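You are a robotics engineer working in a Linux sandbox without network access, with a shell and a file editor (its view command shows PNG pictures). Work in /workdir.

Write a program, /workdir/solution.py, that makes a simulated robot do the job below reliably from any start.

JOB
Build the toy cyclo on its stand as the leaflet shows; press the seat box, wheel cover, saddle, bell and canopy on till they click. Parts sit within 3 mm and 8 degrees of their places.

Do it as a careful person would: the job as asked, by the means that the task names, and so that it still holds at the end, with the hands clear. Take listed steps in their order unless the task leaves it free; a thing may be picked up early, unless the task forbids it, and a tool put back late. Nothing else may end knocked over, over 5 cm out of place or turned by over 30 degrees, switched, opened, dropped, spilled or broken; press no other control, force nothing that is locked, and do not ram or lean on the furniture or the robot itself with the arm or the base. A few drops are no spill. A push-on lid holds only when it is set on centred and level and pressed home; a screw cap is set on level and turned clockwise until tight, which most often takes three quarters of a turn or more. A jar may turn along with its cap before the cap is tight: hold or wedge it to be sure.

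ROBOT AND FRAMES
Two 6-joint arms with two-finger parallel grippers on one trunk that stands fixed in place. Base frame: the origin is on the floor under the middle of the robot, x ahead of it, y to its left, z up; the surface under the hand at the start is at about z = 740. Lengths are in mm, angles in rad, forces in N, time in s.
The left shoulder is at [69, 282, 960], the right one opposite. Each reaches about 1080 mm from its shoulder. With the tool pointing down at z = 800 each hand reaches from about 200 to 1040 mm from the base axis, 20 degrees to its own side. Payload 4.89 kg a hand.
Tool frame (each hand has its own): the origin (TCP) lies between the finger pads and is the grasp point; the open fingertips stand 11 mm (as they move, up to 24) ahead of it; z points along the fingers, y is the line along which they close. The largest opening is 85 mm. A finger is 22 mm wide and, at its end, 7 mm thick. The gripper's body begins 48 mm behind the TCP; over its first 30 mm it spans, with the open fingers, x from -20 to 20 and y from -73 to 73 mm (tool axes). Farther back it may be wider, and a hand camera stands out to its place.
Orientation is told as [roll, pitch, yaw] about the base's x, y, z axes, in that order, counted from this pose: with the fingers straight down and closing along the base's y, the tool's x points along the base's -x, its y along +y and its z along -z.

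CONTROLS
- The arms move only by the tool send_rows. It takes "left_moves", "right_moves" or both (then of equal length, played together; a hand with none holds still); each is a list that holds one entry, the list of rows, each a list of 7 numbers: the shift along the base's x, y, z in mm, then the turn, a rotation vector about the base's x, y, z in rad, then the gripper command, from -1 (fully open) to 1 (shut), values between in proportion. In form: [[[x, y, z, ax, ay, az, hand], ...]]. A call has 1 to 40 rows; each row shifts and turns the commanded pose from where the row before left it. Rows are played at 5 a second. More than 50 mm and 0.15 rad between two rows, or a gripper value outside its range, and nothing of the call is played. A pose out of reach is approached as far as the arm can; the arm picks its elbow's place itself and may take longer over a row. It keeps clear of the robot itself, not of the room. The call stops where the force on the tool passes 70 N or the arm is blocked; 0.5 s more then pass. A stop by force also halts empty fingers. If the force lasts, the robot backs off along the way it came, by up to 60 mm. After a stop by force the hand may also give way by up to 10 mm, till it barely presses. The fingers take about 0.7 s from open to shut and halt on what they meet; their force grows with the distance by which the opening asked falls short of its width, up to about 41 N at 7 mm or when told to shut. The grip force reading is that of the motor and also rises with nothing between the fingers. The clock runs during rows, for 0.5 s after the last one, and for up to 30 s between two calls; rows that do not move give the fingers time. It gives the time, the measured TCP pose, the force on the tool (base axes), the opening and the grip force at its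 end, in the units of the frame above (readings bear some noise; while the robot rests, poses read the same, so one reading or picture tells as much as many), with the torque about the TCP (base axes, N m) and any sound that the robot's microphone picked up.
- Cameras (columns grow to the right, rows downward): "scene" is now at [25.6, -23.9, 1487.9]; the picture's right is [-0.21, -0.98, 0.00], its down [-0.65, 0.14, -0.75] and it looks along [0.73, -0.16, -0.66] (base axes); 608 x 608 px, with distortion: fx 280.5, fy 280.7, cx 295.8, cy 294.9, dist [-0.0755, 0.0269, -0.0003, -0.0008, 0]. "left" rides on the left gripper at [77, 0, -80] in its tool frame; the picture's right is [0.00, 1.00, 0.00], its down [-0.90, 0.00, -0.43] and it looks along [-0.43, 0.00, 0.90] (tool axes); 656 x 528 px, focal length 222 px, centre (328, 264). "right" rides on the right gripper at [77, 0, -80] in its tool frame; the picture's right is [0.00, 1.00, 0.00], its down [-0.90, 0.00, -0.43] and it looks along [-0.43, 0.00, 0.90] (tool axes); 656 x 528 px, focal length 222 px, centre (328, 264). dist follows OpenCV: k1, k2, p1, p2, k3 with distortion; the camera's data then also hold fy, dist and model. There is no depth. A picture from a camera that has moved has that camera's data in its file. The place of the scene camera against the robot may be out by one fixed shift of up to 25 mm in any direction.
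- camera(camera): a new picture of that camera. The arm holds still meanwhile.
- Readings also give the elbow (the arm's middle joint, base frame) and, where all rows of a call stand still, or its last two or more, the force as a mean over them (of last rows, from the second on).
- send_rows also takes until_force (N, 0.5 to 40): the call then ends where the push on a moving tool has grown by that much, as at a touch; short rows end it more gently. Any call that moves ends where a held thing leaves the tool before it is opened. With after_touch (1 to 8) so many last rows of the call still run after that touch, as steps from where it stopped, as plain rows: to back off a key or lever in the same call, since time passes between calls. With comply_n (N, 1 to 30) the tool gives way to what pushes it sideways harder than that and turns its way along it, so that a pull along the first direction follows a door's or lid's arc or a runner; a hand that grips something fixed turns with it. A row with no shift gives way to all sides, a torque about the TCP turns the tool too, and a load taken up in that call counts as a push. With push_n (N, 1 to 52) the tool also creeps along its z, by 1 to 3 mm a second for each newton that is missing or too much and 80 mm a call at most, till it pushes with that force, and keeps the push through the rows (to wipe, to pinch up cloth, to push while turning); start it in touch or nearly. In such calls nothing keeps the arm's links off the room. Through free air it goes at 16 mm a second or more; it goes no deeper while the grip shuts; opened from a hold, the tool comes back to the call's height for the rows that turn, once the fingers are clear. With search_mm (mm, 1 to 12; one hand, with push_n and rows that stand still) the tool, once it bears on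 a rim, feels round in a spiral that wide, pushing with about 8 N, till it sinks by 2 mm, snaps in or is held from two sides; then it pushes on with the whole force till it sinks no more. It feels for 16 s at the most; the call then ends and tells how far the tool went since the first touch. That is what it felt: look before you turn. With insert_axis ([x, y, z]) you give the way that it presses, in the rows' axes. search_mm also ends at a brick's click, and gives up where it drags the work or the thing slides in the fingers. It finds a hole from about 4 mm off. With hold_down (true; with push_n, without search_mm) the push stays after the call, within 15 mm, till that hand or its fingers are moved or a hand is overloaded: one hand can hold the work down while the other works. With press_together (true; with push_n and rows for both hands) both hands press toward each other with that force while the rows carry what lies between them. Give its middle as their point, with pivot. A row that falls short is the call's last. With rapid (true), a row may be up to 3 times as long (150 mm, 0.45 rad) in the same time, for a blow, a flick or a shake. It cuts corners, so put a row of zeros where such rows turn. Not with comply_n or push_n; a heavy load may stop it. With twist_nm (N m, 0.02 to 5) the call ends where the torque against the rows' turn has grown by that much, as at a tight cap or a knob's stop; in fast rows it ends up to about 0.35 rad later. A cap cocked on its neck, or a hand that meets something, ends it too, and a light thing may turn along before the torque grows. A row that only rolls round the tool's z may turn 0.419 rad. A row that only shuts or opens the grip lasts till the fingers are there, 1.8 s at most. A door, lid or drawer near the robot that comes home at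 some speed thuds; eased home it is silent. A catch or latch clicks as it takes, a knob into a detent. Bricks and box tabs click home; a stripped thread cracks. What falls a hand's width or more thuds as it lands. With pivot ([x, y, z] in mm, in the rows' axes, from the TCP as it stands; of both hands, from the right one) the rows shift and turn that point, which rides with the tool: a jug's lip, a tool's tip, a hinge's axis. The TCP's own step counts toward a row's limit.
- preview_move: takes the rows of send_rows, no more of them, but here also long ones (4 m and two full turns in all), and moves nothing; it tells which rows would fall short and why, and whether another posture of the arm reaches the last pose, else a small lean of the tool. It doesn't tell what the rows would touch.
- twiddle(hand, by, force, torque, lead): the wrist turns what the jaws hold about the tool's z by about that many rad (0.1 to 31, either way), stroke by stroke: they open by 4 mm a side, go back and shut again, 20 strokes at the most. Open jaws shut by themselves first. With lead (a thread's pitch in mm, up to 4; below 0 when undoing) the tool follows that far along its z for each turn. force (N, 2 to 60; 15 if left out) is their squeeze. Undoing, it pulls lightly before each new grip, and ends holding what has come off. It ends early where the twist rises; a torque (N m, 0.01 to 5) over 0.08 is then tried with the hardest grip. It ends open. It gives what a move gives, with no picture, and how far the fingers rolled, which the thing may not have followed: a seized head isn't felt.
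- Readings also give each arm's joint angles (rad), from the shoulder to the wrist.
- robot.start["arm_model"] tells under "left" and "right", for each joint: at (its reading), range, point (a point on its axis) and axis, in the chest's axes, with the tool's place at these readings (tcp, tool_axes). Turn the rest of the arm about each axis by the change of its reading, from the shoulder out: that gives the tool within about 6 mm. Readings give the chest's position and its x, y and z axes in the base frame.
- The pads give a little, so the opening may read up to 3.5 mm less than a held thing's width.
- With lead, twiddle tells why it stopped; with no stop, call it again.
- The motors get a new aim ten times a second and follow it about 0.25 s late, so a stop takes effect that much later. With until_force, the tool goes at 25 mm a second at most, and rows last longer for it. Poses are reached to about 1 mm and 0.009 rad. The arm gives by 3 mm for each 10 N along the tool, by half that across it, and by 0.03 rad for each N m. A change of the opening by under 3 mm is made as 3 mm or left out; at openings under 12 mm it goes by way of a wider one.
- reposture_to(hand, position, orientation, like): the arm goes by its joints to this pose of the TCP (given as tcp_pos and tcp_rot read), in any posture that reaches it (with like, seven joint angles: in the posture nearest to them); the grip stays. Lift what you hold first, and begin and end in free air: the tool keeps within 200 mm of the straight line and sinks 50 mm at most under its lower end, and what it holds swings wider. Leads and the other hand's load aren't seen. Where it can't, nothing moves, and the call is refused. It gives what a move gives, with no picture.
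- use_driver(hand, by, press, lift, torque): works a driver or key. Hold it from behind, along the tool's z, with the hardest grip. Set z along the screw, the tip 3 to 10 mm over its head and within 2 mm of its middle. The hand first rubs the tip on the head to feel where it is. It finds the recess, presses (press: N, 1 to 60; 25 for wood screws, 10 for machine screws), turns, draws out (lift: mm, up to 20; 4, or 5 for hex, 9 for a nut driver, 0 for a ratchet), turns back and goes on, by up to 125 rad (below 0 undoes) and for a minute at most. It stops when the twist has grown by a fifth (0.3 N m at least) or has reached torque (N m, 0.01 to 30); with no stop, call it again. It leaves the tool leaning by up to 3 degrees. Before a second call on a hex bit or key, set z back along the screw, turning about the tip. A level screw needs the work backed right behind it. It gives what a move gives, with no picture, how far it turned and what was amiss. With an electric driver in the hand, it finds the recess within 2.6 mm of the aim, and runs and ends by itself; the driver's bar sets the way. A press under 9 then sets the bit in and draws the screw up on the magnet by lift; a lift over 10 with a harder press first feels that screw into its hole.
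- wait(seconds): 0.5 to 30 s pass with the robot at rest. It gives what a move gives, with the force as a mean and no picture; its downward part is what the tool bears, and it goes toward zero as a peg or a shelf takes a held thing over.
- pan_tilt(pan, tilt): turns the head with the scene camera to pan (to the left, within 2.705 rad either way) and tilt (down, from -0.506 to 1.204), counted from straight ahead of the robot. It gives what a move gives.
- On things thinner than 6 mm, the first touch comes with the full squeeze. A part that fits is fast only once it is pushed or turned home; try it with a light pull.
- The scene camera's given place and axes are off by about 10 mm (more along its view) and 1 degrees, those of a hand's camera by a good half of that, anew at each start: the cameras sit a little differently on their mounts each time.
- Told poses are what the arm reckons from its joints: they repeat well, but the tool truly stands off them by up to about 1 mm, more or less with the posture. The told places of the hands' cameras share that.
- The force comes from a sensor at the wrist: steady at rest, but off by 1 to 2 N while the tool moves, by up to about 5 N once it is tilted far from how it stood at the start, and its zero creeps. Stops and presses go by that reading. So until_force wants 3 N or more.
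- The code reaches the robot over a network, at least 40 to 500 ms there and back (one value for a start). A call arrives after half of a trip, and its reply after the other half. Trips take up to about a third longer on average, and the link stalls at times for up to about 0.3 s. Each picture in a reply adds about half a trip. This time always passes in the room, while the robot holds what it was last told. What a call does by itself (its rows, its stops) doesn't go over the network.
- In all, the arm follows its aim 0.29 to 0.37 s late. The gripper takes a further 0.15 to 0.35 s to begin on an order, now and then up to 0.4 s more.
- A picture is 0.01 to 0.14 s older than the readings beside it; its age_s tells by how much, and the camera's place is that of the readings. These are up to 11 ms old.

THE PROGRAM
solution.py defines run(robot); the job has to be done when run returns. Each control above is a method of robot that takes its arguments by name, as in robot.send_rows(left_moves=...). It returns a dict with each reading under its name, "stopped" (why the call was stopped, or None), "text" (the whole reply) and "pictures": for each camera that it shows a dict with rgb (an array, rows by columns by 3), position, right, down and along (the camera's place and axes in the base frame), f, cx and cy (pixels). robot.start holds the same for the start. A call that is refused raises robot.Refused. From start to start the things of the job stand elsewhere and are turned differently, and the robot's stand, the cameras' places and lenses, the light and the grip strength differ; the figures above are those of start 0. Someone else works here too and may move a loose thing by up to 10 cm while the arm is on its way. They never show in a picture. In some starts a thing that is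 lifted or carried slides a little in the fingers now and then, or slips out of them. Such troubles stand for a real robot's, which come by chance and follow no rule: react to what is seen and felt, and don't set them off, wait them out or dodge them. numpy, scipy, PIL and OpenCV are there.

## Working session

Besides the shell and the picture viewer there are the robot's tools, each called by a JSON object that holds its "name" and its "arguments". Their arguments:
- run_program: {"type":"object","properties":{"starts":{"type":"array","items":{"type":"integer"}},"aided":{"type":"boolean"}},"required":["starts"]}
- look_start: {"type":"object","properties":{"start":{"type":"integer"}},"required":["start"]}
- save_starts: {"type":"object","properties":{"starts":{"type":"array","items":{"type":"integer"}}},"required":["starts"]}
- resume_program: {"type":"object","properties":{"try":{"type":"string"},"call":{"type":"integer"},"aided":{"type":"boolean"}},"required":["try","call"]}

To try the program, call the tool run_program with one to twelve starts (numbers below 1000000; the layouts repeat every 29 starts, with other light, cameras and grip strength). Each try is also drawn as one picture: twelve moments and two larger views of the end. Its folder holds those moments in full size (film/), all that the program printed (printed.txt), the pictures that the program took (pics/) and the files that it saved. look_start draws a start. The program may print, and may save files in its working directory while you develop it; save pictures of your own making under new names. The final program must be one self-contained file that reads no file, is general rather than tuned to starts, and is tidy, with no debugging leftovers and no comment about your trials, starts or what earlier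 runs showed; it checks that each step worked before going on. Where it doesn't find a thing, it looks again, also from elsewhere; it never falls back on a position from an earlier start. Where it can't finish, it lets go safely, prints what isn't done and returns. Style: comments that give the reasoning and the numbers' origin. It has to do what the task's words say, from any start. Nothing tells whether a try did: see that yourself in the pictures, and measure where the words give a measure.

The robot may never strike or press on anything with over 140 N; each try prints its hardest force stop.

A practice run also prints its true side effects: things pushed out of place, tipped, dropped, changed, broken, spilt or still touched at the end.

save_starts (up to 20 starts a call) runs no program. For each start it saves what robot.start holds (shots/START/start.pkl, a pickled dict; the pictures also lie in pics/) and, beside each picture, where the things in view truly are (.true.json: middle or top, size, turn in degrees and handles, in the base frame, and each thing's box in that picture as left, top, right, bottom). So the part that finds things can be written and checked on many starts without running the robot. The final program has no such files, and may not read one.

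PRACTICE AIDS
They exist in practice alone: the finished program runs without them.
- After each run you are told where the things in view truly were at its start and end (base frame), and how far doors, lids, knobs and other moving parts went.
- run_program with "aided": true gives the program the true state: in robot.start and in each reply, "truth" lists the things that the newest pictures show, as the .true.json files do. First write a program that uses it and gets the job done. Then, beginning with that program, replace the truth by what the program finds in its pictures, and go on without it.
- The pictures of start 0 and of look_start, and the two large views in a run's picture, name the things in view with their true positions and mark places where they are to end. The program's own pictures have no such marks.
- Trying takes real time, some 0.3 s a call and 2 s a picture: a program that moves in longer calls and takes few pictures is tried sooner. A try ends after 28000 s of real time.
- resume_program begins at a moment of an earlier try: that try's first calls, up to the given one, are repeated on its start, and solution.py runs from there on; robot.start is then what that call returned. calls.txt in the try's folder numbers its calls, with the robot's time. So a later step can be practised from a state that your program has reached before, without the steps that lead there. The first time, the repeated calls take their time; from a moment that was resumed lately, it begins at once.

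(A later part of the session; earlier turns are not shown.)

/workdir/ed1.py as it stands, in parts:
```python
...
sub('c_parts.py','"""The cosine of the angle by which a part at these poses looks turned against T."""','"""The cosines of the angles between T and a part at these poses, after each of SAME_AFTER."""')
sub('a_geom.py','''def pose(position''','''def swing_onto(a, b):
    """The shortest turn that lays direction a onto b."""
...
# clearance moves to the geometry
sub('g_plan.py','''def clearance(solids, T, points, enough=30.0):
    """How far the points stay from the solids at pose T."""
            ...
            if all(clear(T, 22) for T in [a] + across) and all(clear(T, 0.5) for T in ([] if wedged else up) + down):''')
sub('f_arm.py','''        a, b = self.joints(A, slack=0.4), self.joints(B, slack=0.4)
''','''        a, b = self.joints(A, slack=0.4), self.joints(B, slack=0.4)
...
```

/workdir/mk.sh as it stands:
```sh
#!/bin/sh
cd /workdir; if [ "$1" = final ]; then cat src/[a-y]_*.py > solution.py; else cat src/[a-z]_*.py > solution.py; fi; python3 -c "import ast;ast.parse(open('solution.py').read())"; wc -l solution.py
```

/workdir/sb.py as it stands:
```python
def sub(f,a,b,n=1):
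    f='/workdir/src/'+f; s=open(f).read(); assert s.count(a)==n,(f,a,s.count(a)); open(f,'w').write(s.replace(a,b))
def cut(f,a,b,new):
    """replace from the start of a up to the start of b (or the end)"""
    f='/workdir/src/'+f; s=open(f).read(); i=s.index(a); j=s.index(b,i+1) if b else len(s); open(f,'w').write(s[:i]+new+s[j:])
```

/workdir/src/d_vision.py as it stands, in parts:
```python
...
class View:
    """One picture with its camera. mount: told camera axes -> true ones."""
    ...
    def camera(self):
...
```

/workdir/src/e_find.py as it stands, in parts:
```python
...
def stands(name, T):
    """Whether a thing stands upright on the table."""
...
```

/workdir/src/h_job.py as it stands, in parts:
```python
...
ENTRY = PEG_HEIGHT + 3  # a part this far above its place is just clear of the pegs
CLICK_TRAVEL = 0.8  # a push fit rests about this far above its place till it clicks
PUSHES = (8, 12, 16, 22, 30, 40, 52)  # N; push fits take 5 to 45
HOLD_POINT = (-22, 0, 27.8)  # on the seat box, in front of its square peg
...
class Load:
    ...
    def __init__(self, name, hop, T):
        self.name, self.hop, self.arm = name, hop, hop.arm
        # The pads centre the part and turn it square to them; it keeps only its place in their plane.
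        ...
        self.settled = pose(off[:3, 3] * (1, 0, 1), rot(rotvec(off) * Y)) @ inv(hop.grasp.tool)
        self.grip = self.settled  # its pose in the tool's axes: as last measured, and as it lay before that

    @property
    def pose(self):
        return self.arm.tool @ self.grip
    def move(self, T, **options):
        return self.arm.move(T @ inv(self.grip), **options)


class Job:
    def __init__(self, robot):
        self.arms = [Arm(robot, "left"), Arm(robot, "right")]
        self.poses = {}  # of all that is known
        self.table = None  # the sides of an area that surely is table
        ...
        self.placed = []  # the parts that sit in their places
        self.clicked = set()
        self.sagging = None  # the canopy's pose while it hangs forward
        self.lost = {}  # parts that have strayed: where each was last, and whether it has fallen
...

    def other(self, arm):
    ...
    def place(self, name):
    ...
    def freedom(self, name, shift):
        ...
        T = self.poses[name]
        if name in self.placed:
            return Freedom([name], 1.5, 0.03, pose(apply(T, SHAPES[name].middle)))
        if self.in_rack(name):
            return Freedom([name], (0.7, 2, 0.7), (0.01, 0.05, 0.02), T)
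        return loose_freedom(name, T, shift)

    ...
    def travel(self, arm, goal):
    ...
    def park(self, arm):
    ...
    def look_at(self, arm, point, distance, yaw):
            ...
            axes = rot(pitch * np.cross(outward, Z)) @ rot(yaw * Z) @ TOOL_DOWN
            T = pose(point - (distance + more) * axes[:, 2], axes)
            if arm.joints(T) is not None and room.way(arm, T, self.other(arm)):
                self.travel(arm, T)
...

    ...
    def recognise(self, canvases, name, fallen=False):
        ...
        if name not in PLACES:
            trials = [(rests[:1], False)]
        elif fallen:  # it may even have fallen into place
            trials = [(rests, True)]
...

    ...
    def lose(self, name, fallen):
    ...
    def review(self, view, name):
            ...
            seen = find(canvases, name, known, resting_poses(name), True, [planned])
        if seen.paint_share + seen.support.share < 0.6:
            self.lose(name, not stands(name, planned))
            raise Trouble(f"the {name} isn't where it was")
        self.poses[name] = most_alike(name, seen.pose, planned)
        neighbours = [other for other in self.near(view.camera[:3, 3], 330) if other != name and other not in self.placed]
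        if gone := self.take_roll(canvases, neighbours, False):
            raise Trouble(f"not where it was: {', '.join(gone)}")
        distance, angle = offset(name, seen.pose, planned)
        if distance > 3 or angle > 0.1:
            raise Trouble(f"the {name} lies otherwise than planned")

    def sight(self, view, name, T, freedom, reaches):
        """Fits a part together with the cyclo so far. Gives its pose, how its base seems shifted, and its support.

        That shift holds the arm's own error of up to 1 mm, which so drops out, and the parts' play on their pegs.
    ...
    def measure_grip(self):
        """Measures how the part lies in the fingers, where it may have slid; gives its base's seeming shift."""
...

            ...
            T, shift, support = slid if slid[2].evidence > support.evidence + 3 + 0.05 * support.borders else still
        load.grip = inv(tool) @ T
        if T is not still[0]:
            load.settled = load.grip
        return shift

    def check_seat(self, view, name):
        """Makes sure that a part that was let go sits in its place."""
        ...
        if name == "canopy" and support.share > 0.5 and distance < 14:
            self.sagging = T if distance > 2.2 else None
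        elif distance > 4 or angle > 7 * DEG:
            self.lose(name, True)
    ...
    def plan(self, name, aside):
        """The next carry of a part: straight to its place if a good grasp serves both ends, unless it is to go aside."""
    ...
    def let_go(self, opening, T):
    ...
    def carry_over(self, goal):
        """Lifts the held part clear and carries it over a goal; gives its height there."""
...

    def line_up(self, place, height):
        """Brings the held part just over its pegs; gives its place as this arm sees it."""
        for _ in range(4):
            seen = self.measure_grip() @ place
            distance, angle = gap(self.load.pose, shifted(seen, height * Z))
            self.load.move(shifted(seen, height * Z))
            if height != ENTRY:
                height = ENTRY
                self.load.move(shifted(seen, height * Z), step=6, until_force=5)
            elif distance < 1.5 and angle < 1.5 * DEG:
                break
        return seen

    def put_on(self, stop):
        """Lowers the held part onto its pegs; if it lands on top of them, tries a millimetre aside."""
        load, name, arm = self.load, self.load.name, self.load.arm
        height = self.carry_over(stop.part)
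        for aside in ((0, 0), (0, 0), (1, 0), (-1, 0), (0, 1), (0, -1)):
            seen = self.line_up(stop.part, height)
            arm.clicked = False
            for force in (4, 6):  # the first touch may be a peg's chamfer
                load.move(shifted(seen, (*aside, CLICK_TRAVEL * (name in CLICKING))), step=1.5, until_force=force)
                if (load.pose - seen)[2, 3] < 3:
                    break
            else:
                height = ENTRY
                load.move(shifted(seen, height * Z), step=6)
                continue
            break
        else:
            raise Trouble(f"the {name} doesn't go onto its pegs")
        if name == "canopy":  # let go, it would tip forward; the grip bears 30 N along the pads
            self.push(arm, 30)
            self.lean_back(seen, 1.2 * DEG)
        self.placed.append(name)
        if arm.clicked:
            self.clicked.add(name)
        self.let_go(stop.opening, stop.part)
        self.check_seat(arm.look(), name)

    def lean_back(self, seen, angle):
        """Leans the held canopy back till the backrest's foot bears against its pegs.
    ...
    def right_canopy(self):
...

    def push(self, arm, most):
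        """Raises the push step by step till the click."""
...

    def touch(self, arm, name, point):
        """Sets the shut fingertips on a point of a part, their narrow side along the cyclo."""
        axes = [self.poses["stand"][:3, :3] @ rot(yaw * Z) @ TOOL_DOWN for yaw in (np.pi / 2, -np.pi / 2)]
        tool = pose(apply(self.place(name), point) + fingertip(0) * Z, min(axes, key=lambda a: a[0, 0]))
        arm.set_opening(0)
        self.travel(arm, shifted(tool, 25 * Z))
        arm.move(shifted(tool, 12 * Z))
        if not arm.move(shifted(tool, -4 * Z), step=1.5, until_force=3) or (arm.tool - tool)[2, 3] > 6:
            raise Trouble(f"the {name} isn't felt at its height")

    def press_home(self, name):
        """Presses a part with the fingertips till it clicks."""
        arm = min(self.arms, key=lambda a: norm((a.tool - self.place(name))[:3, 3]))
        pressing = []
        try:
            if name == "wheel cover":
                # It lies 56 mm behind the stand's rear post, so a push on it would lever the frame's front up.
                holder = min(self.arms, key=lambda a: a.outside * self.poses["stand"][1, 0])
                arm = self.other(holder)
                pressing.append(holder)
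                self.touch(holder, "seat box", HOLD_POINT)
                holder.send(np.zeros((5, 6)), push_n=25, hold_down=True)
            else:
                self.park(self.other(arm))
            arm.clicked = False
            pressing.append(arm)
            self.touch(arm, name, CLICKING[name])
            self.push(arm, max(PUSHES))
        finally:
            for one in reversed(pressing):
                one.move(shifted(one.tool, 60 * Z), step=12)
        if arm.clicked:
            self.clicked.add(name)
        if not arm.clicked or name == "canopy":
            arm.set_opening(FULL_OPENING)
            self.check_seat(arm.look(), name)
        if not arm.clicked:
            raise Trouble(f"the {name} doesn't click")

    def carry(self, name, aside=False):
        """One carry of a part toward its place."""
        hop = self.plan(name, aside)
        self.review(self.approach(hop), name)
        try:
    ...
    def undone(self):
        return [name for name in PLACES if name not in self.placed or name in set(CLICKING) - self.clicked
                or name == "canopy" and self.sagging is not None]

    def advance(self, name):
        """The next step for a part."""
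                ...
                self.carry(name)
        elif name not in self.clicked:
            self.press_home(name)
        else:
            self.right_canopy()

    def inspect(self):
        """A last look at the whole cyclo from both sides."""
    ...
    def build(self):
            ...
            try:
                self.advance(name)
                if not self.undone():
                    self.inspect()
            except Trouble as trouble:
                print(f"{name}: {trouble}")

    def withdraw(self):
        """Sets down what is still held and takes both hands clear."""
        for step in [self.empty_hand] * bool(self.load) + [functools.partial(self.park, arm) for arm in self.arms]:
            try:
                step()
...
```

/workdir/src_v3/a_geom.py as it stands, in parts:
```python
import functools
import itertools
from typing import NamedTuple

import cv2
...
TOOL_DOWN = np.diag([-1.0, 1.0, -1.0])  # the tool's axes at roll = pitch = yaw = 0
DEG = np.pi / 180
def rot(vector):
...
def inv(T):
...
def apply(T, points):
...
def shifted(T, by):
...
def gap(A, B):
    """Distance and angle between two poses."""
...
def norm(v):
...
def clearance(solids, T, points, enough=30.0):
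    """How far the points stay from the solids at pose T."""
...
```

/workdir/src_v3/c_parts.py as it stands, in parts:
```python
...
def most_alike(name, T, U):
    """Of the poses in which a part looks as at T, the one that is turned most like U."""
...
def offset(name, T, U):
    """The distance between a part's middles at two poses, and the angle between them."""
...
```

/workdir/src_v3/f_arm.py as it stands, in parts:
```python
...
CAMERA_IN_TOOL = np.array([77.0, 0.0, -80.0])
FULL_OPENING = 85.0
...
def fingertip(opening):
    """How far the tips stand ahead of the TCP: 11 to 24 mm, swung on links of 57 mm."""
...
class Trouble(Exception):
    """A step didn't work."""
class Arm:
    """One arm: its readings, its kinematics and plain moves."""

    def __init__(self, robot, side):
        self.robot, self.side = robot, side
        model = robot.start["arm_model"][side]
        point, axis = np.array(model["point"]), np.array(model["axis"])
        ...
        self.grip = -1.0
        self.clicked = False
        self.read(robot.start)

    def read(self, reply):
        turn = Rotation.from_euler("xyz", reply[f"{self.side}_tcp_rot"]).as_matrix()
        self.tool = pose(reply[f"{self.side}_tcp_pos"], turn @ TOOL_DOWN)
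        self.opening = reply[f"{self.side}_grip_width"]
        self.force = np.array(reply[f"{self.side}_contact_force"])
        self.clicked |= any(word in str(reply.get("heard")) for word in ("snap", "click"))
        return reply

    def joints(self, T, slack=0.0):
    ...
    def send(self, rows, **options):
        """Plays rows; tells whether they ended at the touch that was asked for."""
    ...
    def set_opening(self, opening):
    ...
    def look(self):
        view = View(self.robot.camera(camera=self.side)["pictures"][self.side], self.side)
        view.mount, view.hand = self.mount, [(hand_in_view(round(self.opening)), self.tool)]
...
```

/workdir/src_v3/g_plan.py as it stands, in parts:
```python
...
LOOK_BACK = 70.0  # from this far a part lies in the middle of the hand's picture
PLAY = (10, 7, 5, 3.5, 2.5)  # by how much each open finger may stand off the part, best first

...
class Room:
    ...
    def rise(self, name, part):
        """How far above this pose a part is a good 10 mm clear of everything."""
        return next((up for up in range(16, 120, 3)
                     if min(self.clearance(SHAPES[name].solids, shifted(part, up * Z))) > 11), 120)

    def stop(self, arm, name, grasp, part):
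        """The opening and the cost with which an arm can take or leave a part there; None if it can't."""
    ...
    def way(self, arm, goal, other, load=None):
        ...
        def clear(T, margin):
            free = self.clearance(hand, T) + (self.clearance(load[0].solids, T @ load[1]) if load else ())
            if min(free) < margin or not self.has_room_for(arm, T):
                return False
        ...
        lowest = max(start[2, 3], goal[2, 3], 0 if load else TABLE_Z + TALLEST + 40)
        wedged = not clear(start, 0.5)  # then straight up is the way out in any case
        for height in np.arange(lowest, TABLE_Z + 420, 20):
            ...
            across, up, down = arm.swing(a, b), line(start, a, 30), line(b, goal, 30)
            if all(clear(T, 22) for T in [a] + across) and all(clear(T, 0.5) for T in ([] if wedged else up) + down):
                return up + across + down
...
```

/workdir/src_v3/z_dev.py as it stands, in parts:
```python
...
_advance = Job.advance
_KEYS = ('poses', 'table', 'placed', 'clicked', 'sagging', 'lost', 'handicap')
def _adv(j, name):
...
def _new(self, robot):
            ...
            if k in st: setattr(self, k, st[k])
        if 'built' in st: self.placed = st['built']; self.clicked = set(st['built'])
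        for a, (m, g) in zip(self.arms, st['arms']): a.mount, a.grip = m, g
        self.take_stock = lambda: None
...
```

```bash
cd /workdir && cat > ed2.py <<'E'
from sb import *
sub('a_geom.py','import itertools\n','import itertools\nimport re\n')
# arm: shared sounds
sub('f_arm.py','''    def __init__(self, robot, side):
        self.robot, self.side = robot, side
''','''    def __init__(self, robot, side, sounds):
        self.robot, self.side, self.sounds = robot, side, sounds
''')
sub('f_arm.py','''        self.clicked = False
        self.read(robot.start)

    def read(self, reply):
''','''        self.read(robot.start)

    def listen(self, reply):
        self.sounds += re.findall("snap|pop|thud", str(reply.get("heard")).replace("click", "snap"))
        return reply

    def read(self, reply):
''')
sub('f_arm.py','''        self.force = np.array(reply[f"{self.side}_contact_force"])
        self.clicked |= any(word in str(reply.get("heard")) for word in ("snap", "click"))
        return reply
''','''        return self.listen(reply)
''')
sub('f_arm.py','View(self.robot.camera(camera=self.side)["pictures"]','View(self.listen(self.robot.camera(camera=self.side))["pictures"]')
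sub('g_plan.py','''            if min(free) < margin or''','''            if min(free) < margin or''')
sub('g_plan.py','''            if all(clear(T, 22) for T in [a] + across)''','''            if all(clear(T, margin) for T in [a] + across)''')
sub('g_plan.py','''        wedged = not clear''','''        margin = SLIDE + 6 if load else 22
        wedged = not clear''')
sub('g_plan.py','''PLAY = (10,''','''SLIDE = 24.0  # a part that slides farther than this in the fingers leaves them
PLAY = (10,''')
sub('g_plan.py','''        """How far above this pose a part is a good 10 mm clear of everything."""
        return next((up for up in range(16, 120, 3)
                     if min(self.clearance(SHAPES[name].solids, shifted(part, up * Z))) > 11), 120)
''','''        """How far above this pose a part is clear of everything, even if it slides in the fingers."""
        return SLIDE + next((up for up in range(4, 100, 3)
                             if min(self.clearance(SHAPES[name].solids, shifted(part, up * Z))) > 3), 100)
''')
J='h_job.py'
sub(J,'''CLICK_TRAVEL = 0.8 ''','''LANDING = 9.2  # this far above its place rests a part that has missed its pegs or its grooves
CLICK_TRAVEL = 0.8 ''')
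sub(J,'''        self.grip = self.settled  # its pose in the tool's axes: as last measured, and as it lay before that
''','''        self.grip = self.settled  # its pose in the tool's axes: as last measured, and as it lay before that
        self.has_slid = False
        self.recognised = True
''')
sub(J,'''        return self.arm.move(T @ inv(self.grip), **options)
''','''        return self.arm.move(T @ inv(self.grip), **options)

    def correct_height(self, by):
        """One picture tells little of a slide along its line of sight; a height that was felt tells the rest."""
        sight = apply(self.grip, SHAPES[self.name].middle) - CAMERA_IN_TOOL
        self.grip = self.settled = shifted(self.grip, sight * by / min(self.arm.tool[2, :3] @ sight, -0.5 * norm(sight)))
''')
sub(J,'''        self.arms = [Arm(robot, "left"), Arm(robot, "right")]
''','''        self.sounds = []  # heard during the present step
        self.arms = [Arm(robot, side, self.sounds) for side in ("left", "right")]
''')
sub(J,'''        self.clicked = set()
''','''        self.clicked = []
        self.presses = dict.fromkeys(CLICKING, 0)
''')
sub(J,'''            T = pose(point - (distance + more) * axes[:, 2], axes)
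''','''            T = pose(point + axes @ (40, 0, -distance - more), axes)  # aslant, so that the sides show too
''')
sub(J,'''        if name in self.placed:
            self.placed.remove(name)

''','''        self.placed = [other for other in self.placed if other != name]
        self.clicked = [other for other in self.clicked if other != name]

''')
sub(J,'''        if seen.paint_share + seen.support.share < 0.6:
            self.lose(name, not stands(name, planned))
            raise Trouble(f"the {name} isn't where it was")
        self.poses[name] = most_alike(name, seen.pose, planned)
''','''        distance, angle = offset(name, seen.pose, planned)
        if seen.paint_share + seen.support.share > 0.6:
            self.poses[name] = most_alike(name, seen.pose, planned)
        if self.poses[name] is planned or distance > 15 or angle > 0.6:  # one picture may not tell its ends apart
            self.lose(name, not stands(name, planned))
            raise Trouble(f"the {name} isn't where it was")
''')
sub(J,'''        distance, angle = offset(name, seen.pose, planned)
        if distance > 3 or angle > 0.1:''','''        if distance > 3 or angle > 0.1:''')
sub(J,'''        load.grip = inv(tool) @ T
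        if T is not still[0]:
            load.settled = load.grip
''','''        load.grip, load.recognised = inv(tool) @ T, support.share > 0.3 or support.borders < 15
        if T is not still[0]:
            load.has_slid |= offset(load.name, load.grip, load.settled)[0] > 2
            load.settled = load.grip
''')
sub(J,'''            self.sagging = T if distance > 2.2 else None
        elif distance > 4 or angle > 7 * DEG:''','''            forward = (apply(shift @ place, SHAPES[name].middle) - apply(T, SHAPES[name].middle)) @ place[:3, 0]
            self.sagging = T if forward > 2.5 else None
        elif distance > 4 or angle > 7 * DEG or "thud" in self.sounds:''')
cut(J,'''    def line_up(''','''    def lean_back(''','''    def line_up(self, place, height):
        """Brings the held part just over its pegs; gives its place as this arm sees it."""
        load = self.load
        for _ in range(4):
            seen = self.measure_grip() @ place
            if not load.recognised:
                raise Trouble(f"the {load.name} isn't recognised in the fingers")
            distance, angle = gap(load.pose, shifted(seen, height * Z))
            load.move(shifted(seen, height * Z))
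            entry = ENTRY + 3 * load.has_slid
            if height != entry:
                height = entry
                load.move(shifted(seen, height * Z), step=6, until_force=5)
            elif distance < 1.5 and angle < 1.5 * DEG:
                break
        return seen

    def lower(self, seen):
        """Lowers the held part onto its pegs; tells whether it went on."""
        load = self.load
        for force in (4, 6):  # the first touch may be a peg's chamfer
            load.move(shifted(seen, CLICK_TRAVEL * (load.name in CLICKING) * Z), step=1.5, until_force=force)
            above = (load.pose - seen)[2, 3]
            if above < 3:
                break
        else:
            if load.has_slid:
                load.correct_height(LANDING - above)
            return False
        if load.name == "bell" and load.has_slid:  # it is too small to be measured surely; only its click is proof
            self.push(load.arm, 22)
            return "snap" in self.sounds
        return True

    def put_on(self, stop):
        """Puts the held part in its place; if it lands on top of its pegs, tries a little aside."""
        name, arm = self.load.name, self.load.arm
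        height = self.carry_over(stop.part)
        for aside in ((0, 0), (0, 0), (1.2, 0), (-1.2, 0), (0, 1.2), (0, -1.2)):
            seen = self.line_up(stop.part, height)
            if self.lower(shifted(seen, (*aside, 0))):
                break
            height = ENTRY + 6
            self.load.move(shifted(seen, height * Z), step=6)
        else:
            raise Trouble(f"the {name} doesn't go onto its pegs")
        if name == "canopy":  # let go, it would tip forward; the grip bears 30 N along the pads
            self.push(arm, 30)
            self.lean_back(seen, 1.2 * DEG)
        self.placed.append(name)
        self.let_go(stop.opening, stop.part)
        self.check_seat(arm.look(), name)

''')
cut(J,'''    def push(self''','''    def touch(''','''    def push(self, arm, most, beyond=1):
        """Raises the push step by step till the click, and so many steps beyond, to drive the part right home."""
        for force in PUSHES:
            beyond -= "snap" in self.sounds
            if force <= most and beyond >= 0:
                arm.send(np.zeros((4, 6)), push_n=force)

''')
cut(J,'''    def touch(''','''    def carry(self''','''    def touch(self, arm, name, point):
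        """Sets the shut fingertips on a point of a part, their narrow side along the cyclo."""
        axes = [self.poses["stand"][:3, :3] @ rot(yaw * Z) @ TOOL_DOWN for yaw in (np.pi / 2, -np.pi / 2)]
        tool = pose(apply(self.place(name), point) + fingertip(0) * Z, min(axes, key=lambda a: a[0, 0]))
        arm.set_opening(0)
        self.travel(arm, shifted(tool, 25 * Z))
        if not arm.move(shifted(tool, -4 * Z), step=1.5, until_force=3) or (arm.tool - tool)[2, 3] > 6:
            self.lose(name, True)
            raise Trouble(f"the {name} isn't felt at its height")

    def press_home(self, name):
        """Presses a part with the fingertips till it clicks; if it has popped off again, with all force."""
        arm = min(self.arms, key=lambda a: norm((a.tool - self.place(name))[:3, 3]))
        pressing = []
        try:
            if name == "wheel cover":
                # It lies 56 mm behind the stand's rear post, so a push on it would lever the frame's front up.
                holder = min(self.arms, key=lambda a: a.outside * self.poses["stand"][1, 0])
                arm = self.other(holder)
                pressing.append(holder)
                self.touch(holder, "seat box", HOLD_POINT)
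                holder.send(np.zeros((5, 6)), push_n=25, hold_down=True)
            else:
                self.park(self.other(arm))
            pressing.append(arm)
            self.touch(arm, name, CLICKING[name])
            self.push(arm, max(PUSHES), len(PUSHES) if self.presses[name] else 1)
            self.presses[name] += 1
        finally:
            for one in reversed(pressing):
                one.move(shifted(one.tool, 60 * Z), step=12)
        if "snap" not in self.sounds or name == "canopy":
            arm.set_opening(FULL_OPENING)
            self.check_seat(arm.look(), name)
        if self.sounds[-1:] != ["snap"]:
            raise Trouble(f"the {name} isn't fast")

    def take_off(self, name):
        """Lays a part aside that won't get fast, for a fresh start."""
        self.presses[name] = 0
        self.placed.remove(name)
        self.carry(name, aside=True)
        if name == "wheel cover":  # it rides on the wheel's hub if that is over 1 mm off centre
            self.placed.remove("single wheel")
            self.carry("single wheel")

''')
sub(J,'''name in set(CLICKING) - self.clicked
''','''name in CLICKING and name not in self.clicked
''')
sub(J,'''        elif name not in self.clicked:
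            self.press_home(name)
        else:
            self.right_canopy()
''','''        elif name in self.clicked:
            self.right_canopy()
        elif self.presses[name] < 3:
            self.press_home(name)
        else:
            self.take_off(name)

    def book_sounds(self, name):
        """A snap has fastened the part in hand; a pop has freed the last one that was fastened."""
        for sound in self.sounds:
            if sound == "pop":
                del self.clicked[-1:]
            elif sound == "snap" and name in CLICKING and name in self.placed and name not in self.clicked:
                self.clicked.append(name)
        self.sounds.clear()
''')
sub(J,'''            try:
                self.advance(name)
                if not self.undone():
                    self.inspect()
            except Trouble as trouble:
                print(f"{name}: {trouble}")
''','''            try:
                try:
                    self.advance(name)
                finally:
                    self.book_sounds(name)
                if not self.undone():
                    self.inspect()
            except Trouble as trouble:
                print(f"{name}: {trouble}")
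''')
sub('z_dev.py',"'lost', 'handicap')","'lost', 'handicap', 'presses')")
sub('z_dev.py',"        if 'built' in st: self.placed = st['built']; self.clicked = set(st['built'])\n","        self.clicked = [n for n in PLACES if n in self.clicked]\n")
E
python3 ed2.py && ./mk.sh && grep -n "\.clicked\|\.force" src/*.py | head -30
```

```text
2032 solution.py
src/h_job.py:59:        self.clicked = []
src/h_job.py:204:        self.clicked = [other for other in self.clicked if other != name]
src/h_job.py:601:        return [name for name in PLACES if name not in self.placed or name in CLICKING and name not in self.clicked
src/h_job.py:619:        elif name in self.clicked:
src/h_job.py:630:                del self.clicked[-1:]
src/h_job.py:631:            elif sound == "snap" and name in CLICKING and name in self.placed and name not in self.clicked:
src/h_job.py:632:                self.clicked.append(name)
src/z_dev.py:86:        self.clicked = [n for n in PLACES if n in self.clicked]
```

```bash
cd /workdir && cat > ed2.py <<'E'
from sb import *
J='h_job.py'
sub(J,'''        self.travel(arm, shifted(tool, 25 * Z))
        if not''','''        self.travel(arm, shifted(tool, 25 * Z))
        arm.move(shifted(tool, 12 * Z))
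        if not''')
sub(J,'''        self.placed = [other for other in self.placed if other != name]
        self.clicked = [other for other in self.clicked if other != name]

''','''        if name in self.placed:
            self.placed.remove(name)

''')
sub(J,'''        hop = self.plan(name, aside)
''','''        self.clicked = [other for other in self.clicked if other != name]
        hop = self.plan(name, aside)
''')
sub(J,''' and name in CLICKING and name in self.placed and name not in self.clicked:''',''' and name in CLICKING and name not in self.clicked:''')
sub(J,'''            seen = self.line_up(stop.part, height)
            if self.lower(shifted(seen, (*aside, 0))):
''','''            seen = self.line_up(shifted(stop.part, (*aside, 0)), height)
            if self.lower(seen):
''')
sub('g_plan.py','''        return SLIDE + next((up for up in range(4, 100, 3)
                             if min(self.clearance(SHAPES[name].solids, shifted(part, up * Z))) > 3), 100)
''','''        clear = (up for up in range(16, 110, 3) if min(self.clearance(SHAPES[name].solids, shifted(part, up * Z))) > 11)
        return next(clear, 110) + SLIDE - 11
''')
E
python3 ed2.py && ./mk.sh && (python3 t6.py 29 32 34 36 37 > o1.txt & python3 t6.py 40 42 45 51 52 > o2.txt; wait; cut -c1-200 o1.txt o2.txt | tail -40)
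```

```text
2034 solution.py
{'frame': 6, 'front wheel pair': 2, 'pedal crank': 5, 'single wheel': 2, 'seat box': 7, 'wheel cover': 3, 'footrest': 7, 'saddle': 6, 'seat pad': 3, 'handlebar': 4, 'bell': 3, 'backrest': 6, 'canopy':

 29 stand 0.87/0.72 | leaflet 0.58/0.59 ERR 2.6 1| loaded r 0.54/0.67 | frame 0.87/0.73 | wheel co 0.88/0.74 | seat pad 0.93/0.92 | canopy 0.66/0.76 | handleba 0.51/0.78 | backrest 0.84/0.75 | seat bo

 32 stand 0.89/0.82 | leaflet 0.57/0.68 ERR 3.1 1| loaded r 0.60/0.74 | frame 0.89/0.82 | wheel co 0.91/0.76 | seat pad 0.95/0.95 | canopy 0.83/0.92 | handleba 0.46/0.76 | backrest 0.86/0.76 | seat bo

 34 stand 0.88/0.77 | leaflet 0.47/0.66 ERR 4.1 0| loaded r 0.60/0.74 | frame 0.90/0.72 | wheel co 0.93/0.78 | seat pad 0.93/0.94 | canopy 0.87/0.87 | handleba 0.45/0.77 | backrest 0.87/0.71 | seat bo

 36 stand 0.90/0.79 | leaflet 0.52/0.61 ERR 2.1 1| loaded r 0.53/0.71 | frame 0.82/0.69 | wheel co 0.94/0.73 | seat pad 0.90/0.83 | canopy 0.69/0.82 | handleba 0.39/0.67 | backrest 0.86/0.74 | seat bo

 37 stand 0.91/0.87 | leaflet 0.58/0.67 ERR 1.4 1| loaded r 0.58/0.78 | frame 0.88/0.84 | wheel co 0.94/0.75 | seat pad 0.93/0.95 | canopy 0.84/0.92 | handleba 0.51/0.80 | backrest 0.87/0.82 | seat bo
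{'frame': 6, 'front wheel pair': 2, 'pedal crank': 5, 'single wheel': 2, 'seat box': 7, 'wheel cover': 3, 'footrest': 7, 'saddle': 6, 'seat pad': 3, 'handlebar': 4, 'bell': 3, 'backrest': 6, 'canopy':

 40 stand 0.90/0.85 | leaflet 0.58/0.64 ERR 2.5 1| loaded r 0.57/0.77 | frame 0.88/0.76 | wheel co 0.92/0.84 | seat pad 0.93/0.90 | canopy 0.82/0.87 | handleba 0.59/0.81 | backrest 0.82/0.77 | seat bo

 42 stand 0.90/0.85 | leaflet 0.49/0.61 ERR 1.7 1| loaded r 0.58/0.72 | frame 0.89/0.79 | wheel co 0.89/0.74 | seat pad 0.92/0.93 | canopy 0.67/0.84 | handleba 0.37/0.76 | backrest 0.87/0.75 | seat bo

 45 stand 0.85/0.81 | leaflet 0.49/0.65 ERR 2.6 1| loaded r 0.57/0.72 | frame 0.91/0.63 | wheel co 0.89/0.74 | seat pad 0.94/0.89 | canopy 0.70/0.84 | handleba 0.50/0.76 | backrest 0.91/0.80 | seat bo

 51 stand 0.87/0.87 | leaflet 0.30/0.31 [1123.8 -110.7  738.8] [ -0.1   0.  170.9]| loaded r 0.49/0.76 | frame 0.86/0.80 | wheel co 0.92/0.76 | seat pad 0.93/0.97 | canopy 0.69/0.80 | handleba 0.50/0.

 52 stand 0.86/0.76 | leaflet 0.55/0.67 ERR 3.9 1| loaded r 0.57/0.74 | frame 0.87/0.74 | wheel co 0.89/0.68 | seat pad 0.96/0.85 | canopy 0.83/0.88 | handleba 0.52/0.78 | backrest 0.89/0.80 | seat bo
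```

```bash
cd /workdir && cat t6.py; grep -h "^ *[0-9][0-9] " o1.txt o2.txt | tr '|' '\n' | grep -E "ERR|\[|None" | grep -v "leaflet 0.[4-9]"; grep " 51 " o2.txt
```

```text
from dev import *
res=pickle.load(open('fit8.pkl','rb'))
ORDER=["stand","leaflet","loaded rack","frame","wheel cover","seat pad","canopy","handlebar","backrest","seat box","saddle","footrest","bell"]
print({n:len(resting_poses(n)) for n in PLACES}); 
for s in map(int,sys.argv[1:]):
    views,te=survey(s); P,mounts=res[s]; P=dict(P); P.update({n:T for n,T in truth_poses(te).items() if n=='leaflet'}); P['loaded rack']=P['rack']
    for v,m in zip(views,mounts): v.mount=m
    t=time.time(); C=[Canvas(v,{}) for v in views]; print('\n',s,end=''); known={}
    for n in ORDER:
        rests=resting_poses(n); r=find(C,n,known,rests if n=='saddle' else rests[:1])
        if r is None: print(n,'none'); continue
        known[n]=T=r.pose
        e=offset(n,T,P[n]) if n in P else None
        print(f" {n[:8]} {r.paint_share:.2f}/{r.support.share:.2f}", (f"ERR {e[0]:.1f} {e[1]/DEG:.0f}" if e[0]>1 or e[1]>2*DEG else '') if e else show(T) if n!='stand' else '',end='|')
    print(f'{time.time()-t:.0f}s')
 saddle 0.84/0.64 [ 689.6 -564.7  753.3] [ 90.  -10.2 111.1]
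 saddle 0.83/0.72 [ 582.8 -241.   752.6] [ 89.7 -10.2 -18.6]
 saddle 0.80/0.69 [ 793.5 -382.7  753.1] [ 89.8 -10.   -3.1]
 saddle 0.83/0.65 [ 600.1 -169.5  753.2] [ 89.6 -10.3 144.4]
 saddle 0.77/0.85 [ 992.3 -323.7  753. ] [ 90.   -9.  -82.8]
 saddle 0.84/0.73 [ 839.6 -669.4  752.2] [89.3 -8.5 84.9]
 saddle 0.76/0.71 [ 702.5 -442.8  752.6] [ 89.6  -9.6 -23.5]
 saddle 0.86/0.69 [ 606.7 -504.   752.9] [90.  -9.5 46.2]
 leaflet 0.30/0.31 [1123.8 -110.7  738.8] [ -0.1   0.  170.9]
 saddle 0.76/0.71 [ 911.2 -521.2  752.8] [ 90.2  -9.5 147.3]
 saddle 0.89/0.66 [ 459.2 -262.2  753. ] [ 89.5 -10.8 -77.6]
 51 stand 0.87/0.87 | leaflet 0.30/0.31 [1123.8 -110.7  738.8] [ -0.1   0.  170.9]| loaded r 0.49/0.76 | frame 0.86/0.80 | wheel co 0.92/0.76 | seat pad 0.93/0.97 | canopy 0.69/0.80 | handleba 0.50/0.76 | backrest 0.85/0.75 | seat box 0.93/0.87 | saddle 0.76/0.71 [ 911.2 -521.2  752.8] [ 90.2  -9.5 147.3]| footrest 0.47/0.82 | bell 0.46/0.85 |28s
```

```bash
cd /workdir && python3 - <<'E'
from sb import *
sub('h_job.py','''            trials = [(rests[:1], False)]
''','''            trials = [(rests[:1], False)] * 2  # the search is a random one
''')
E
./mk.sh
```

```text
2034 solution.py
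```

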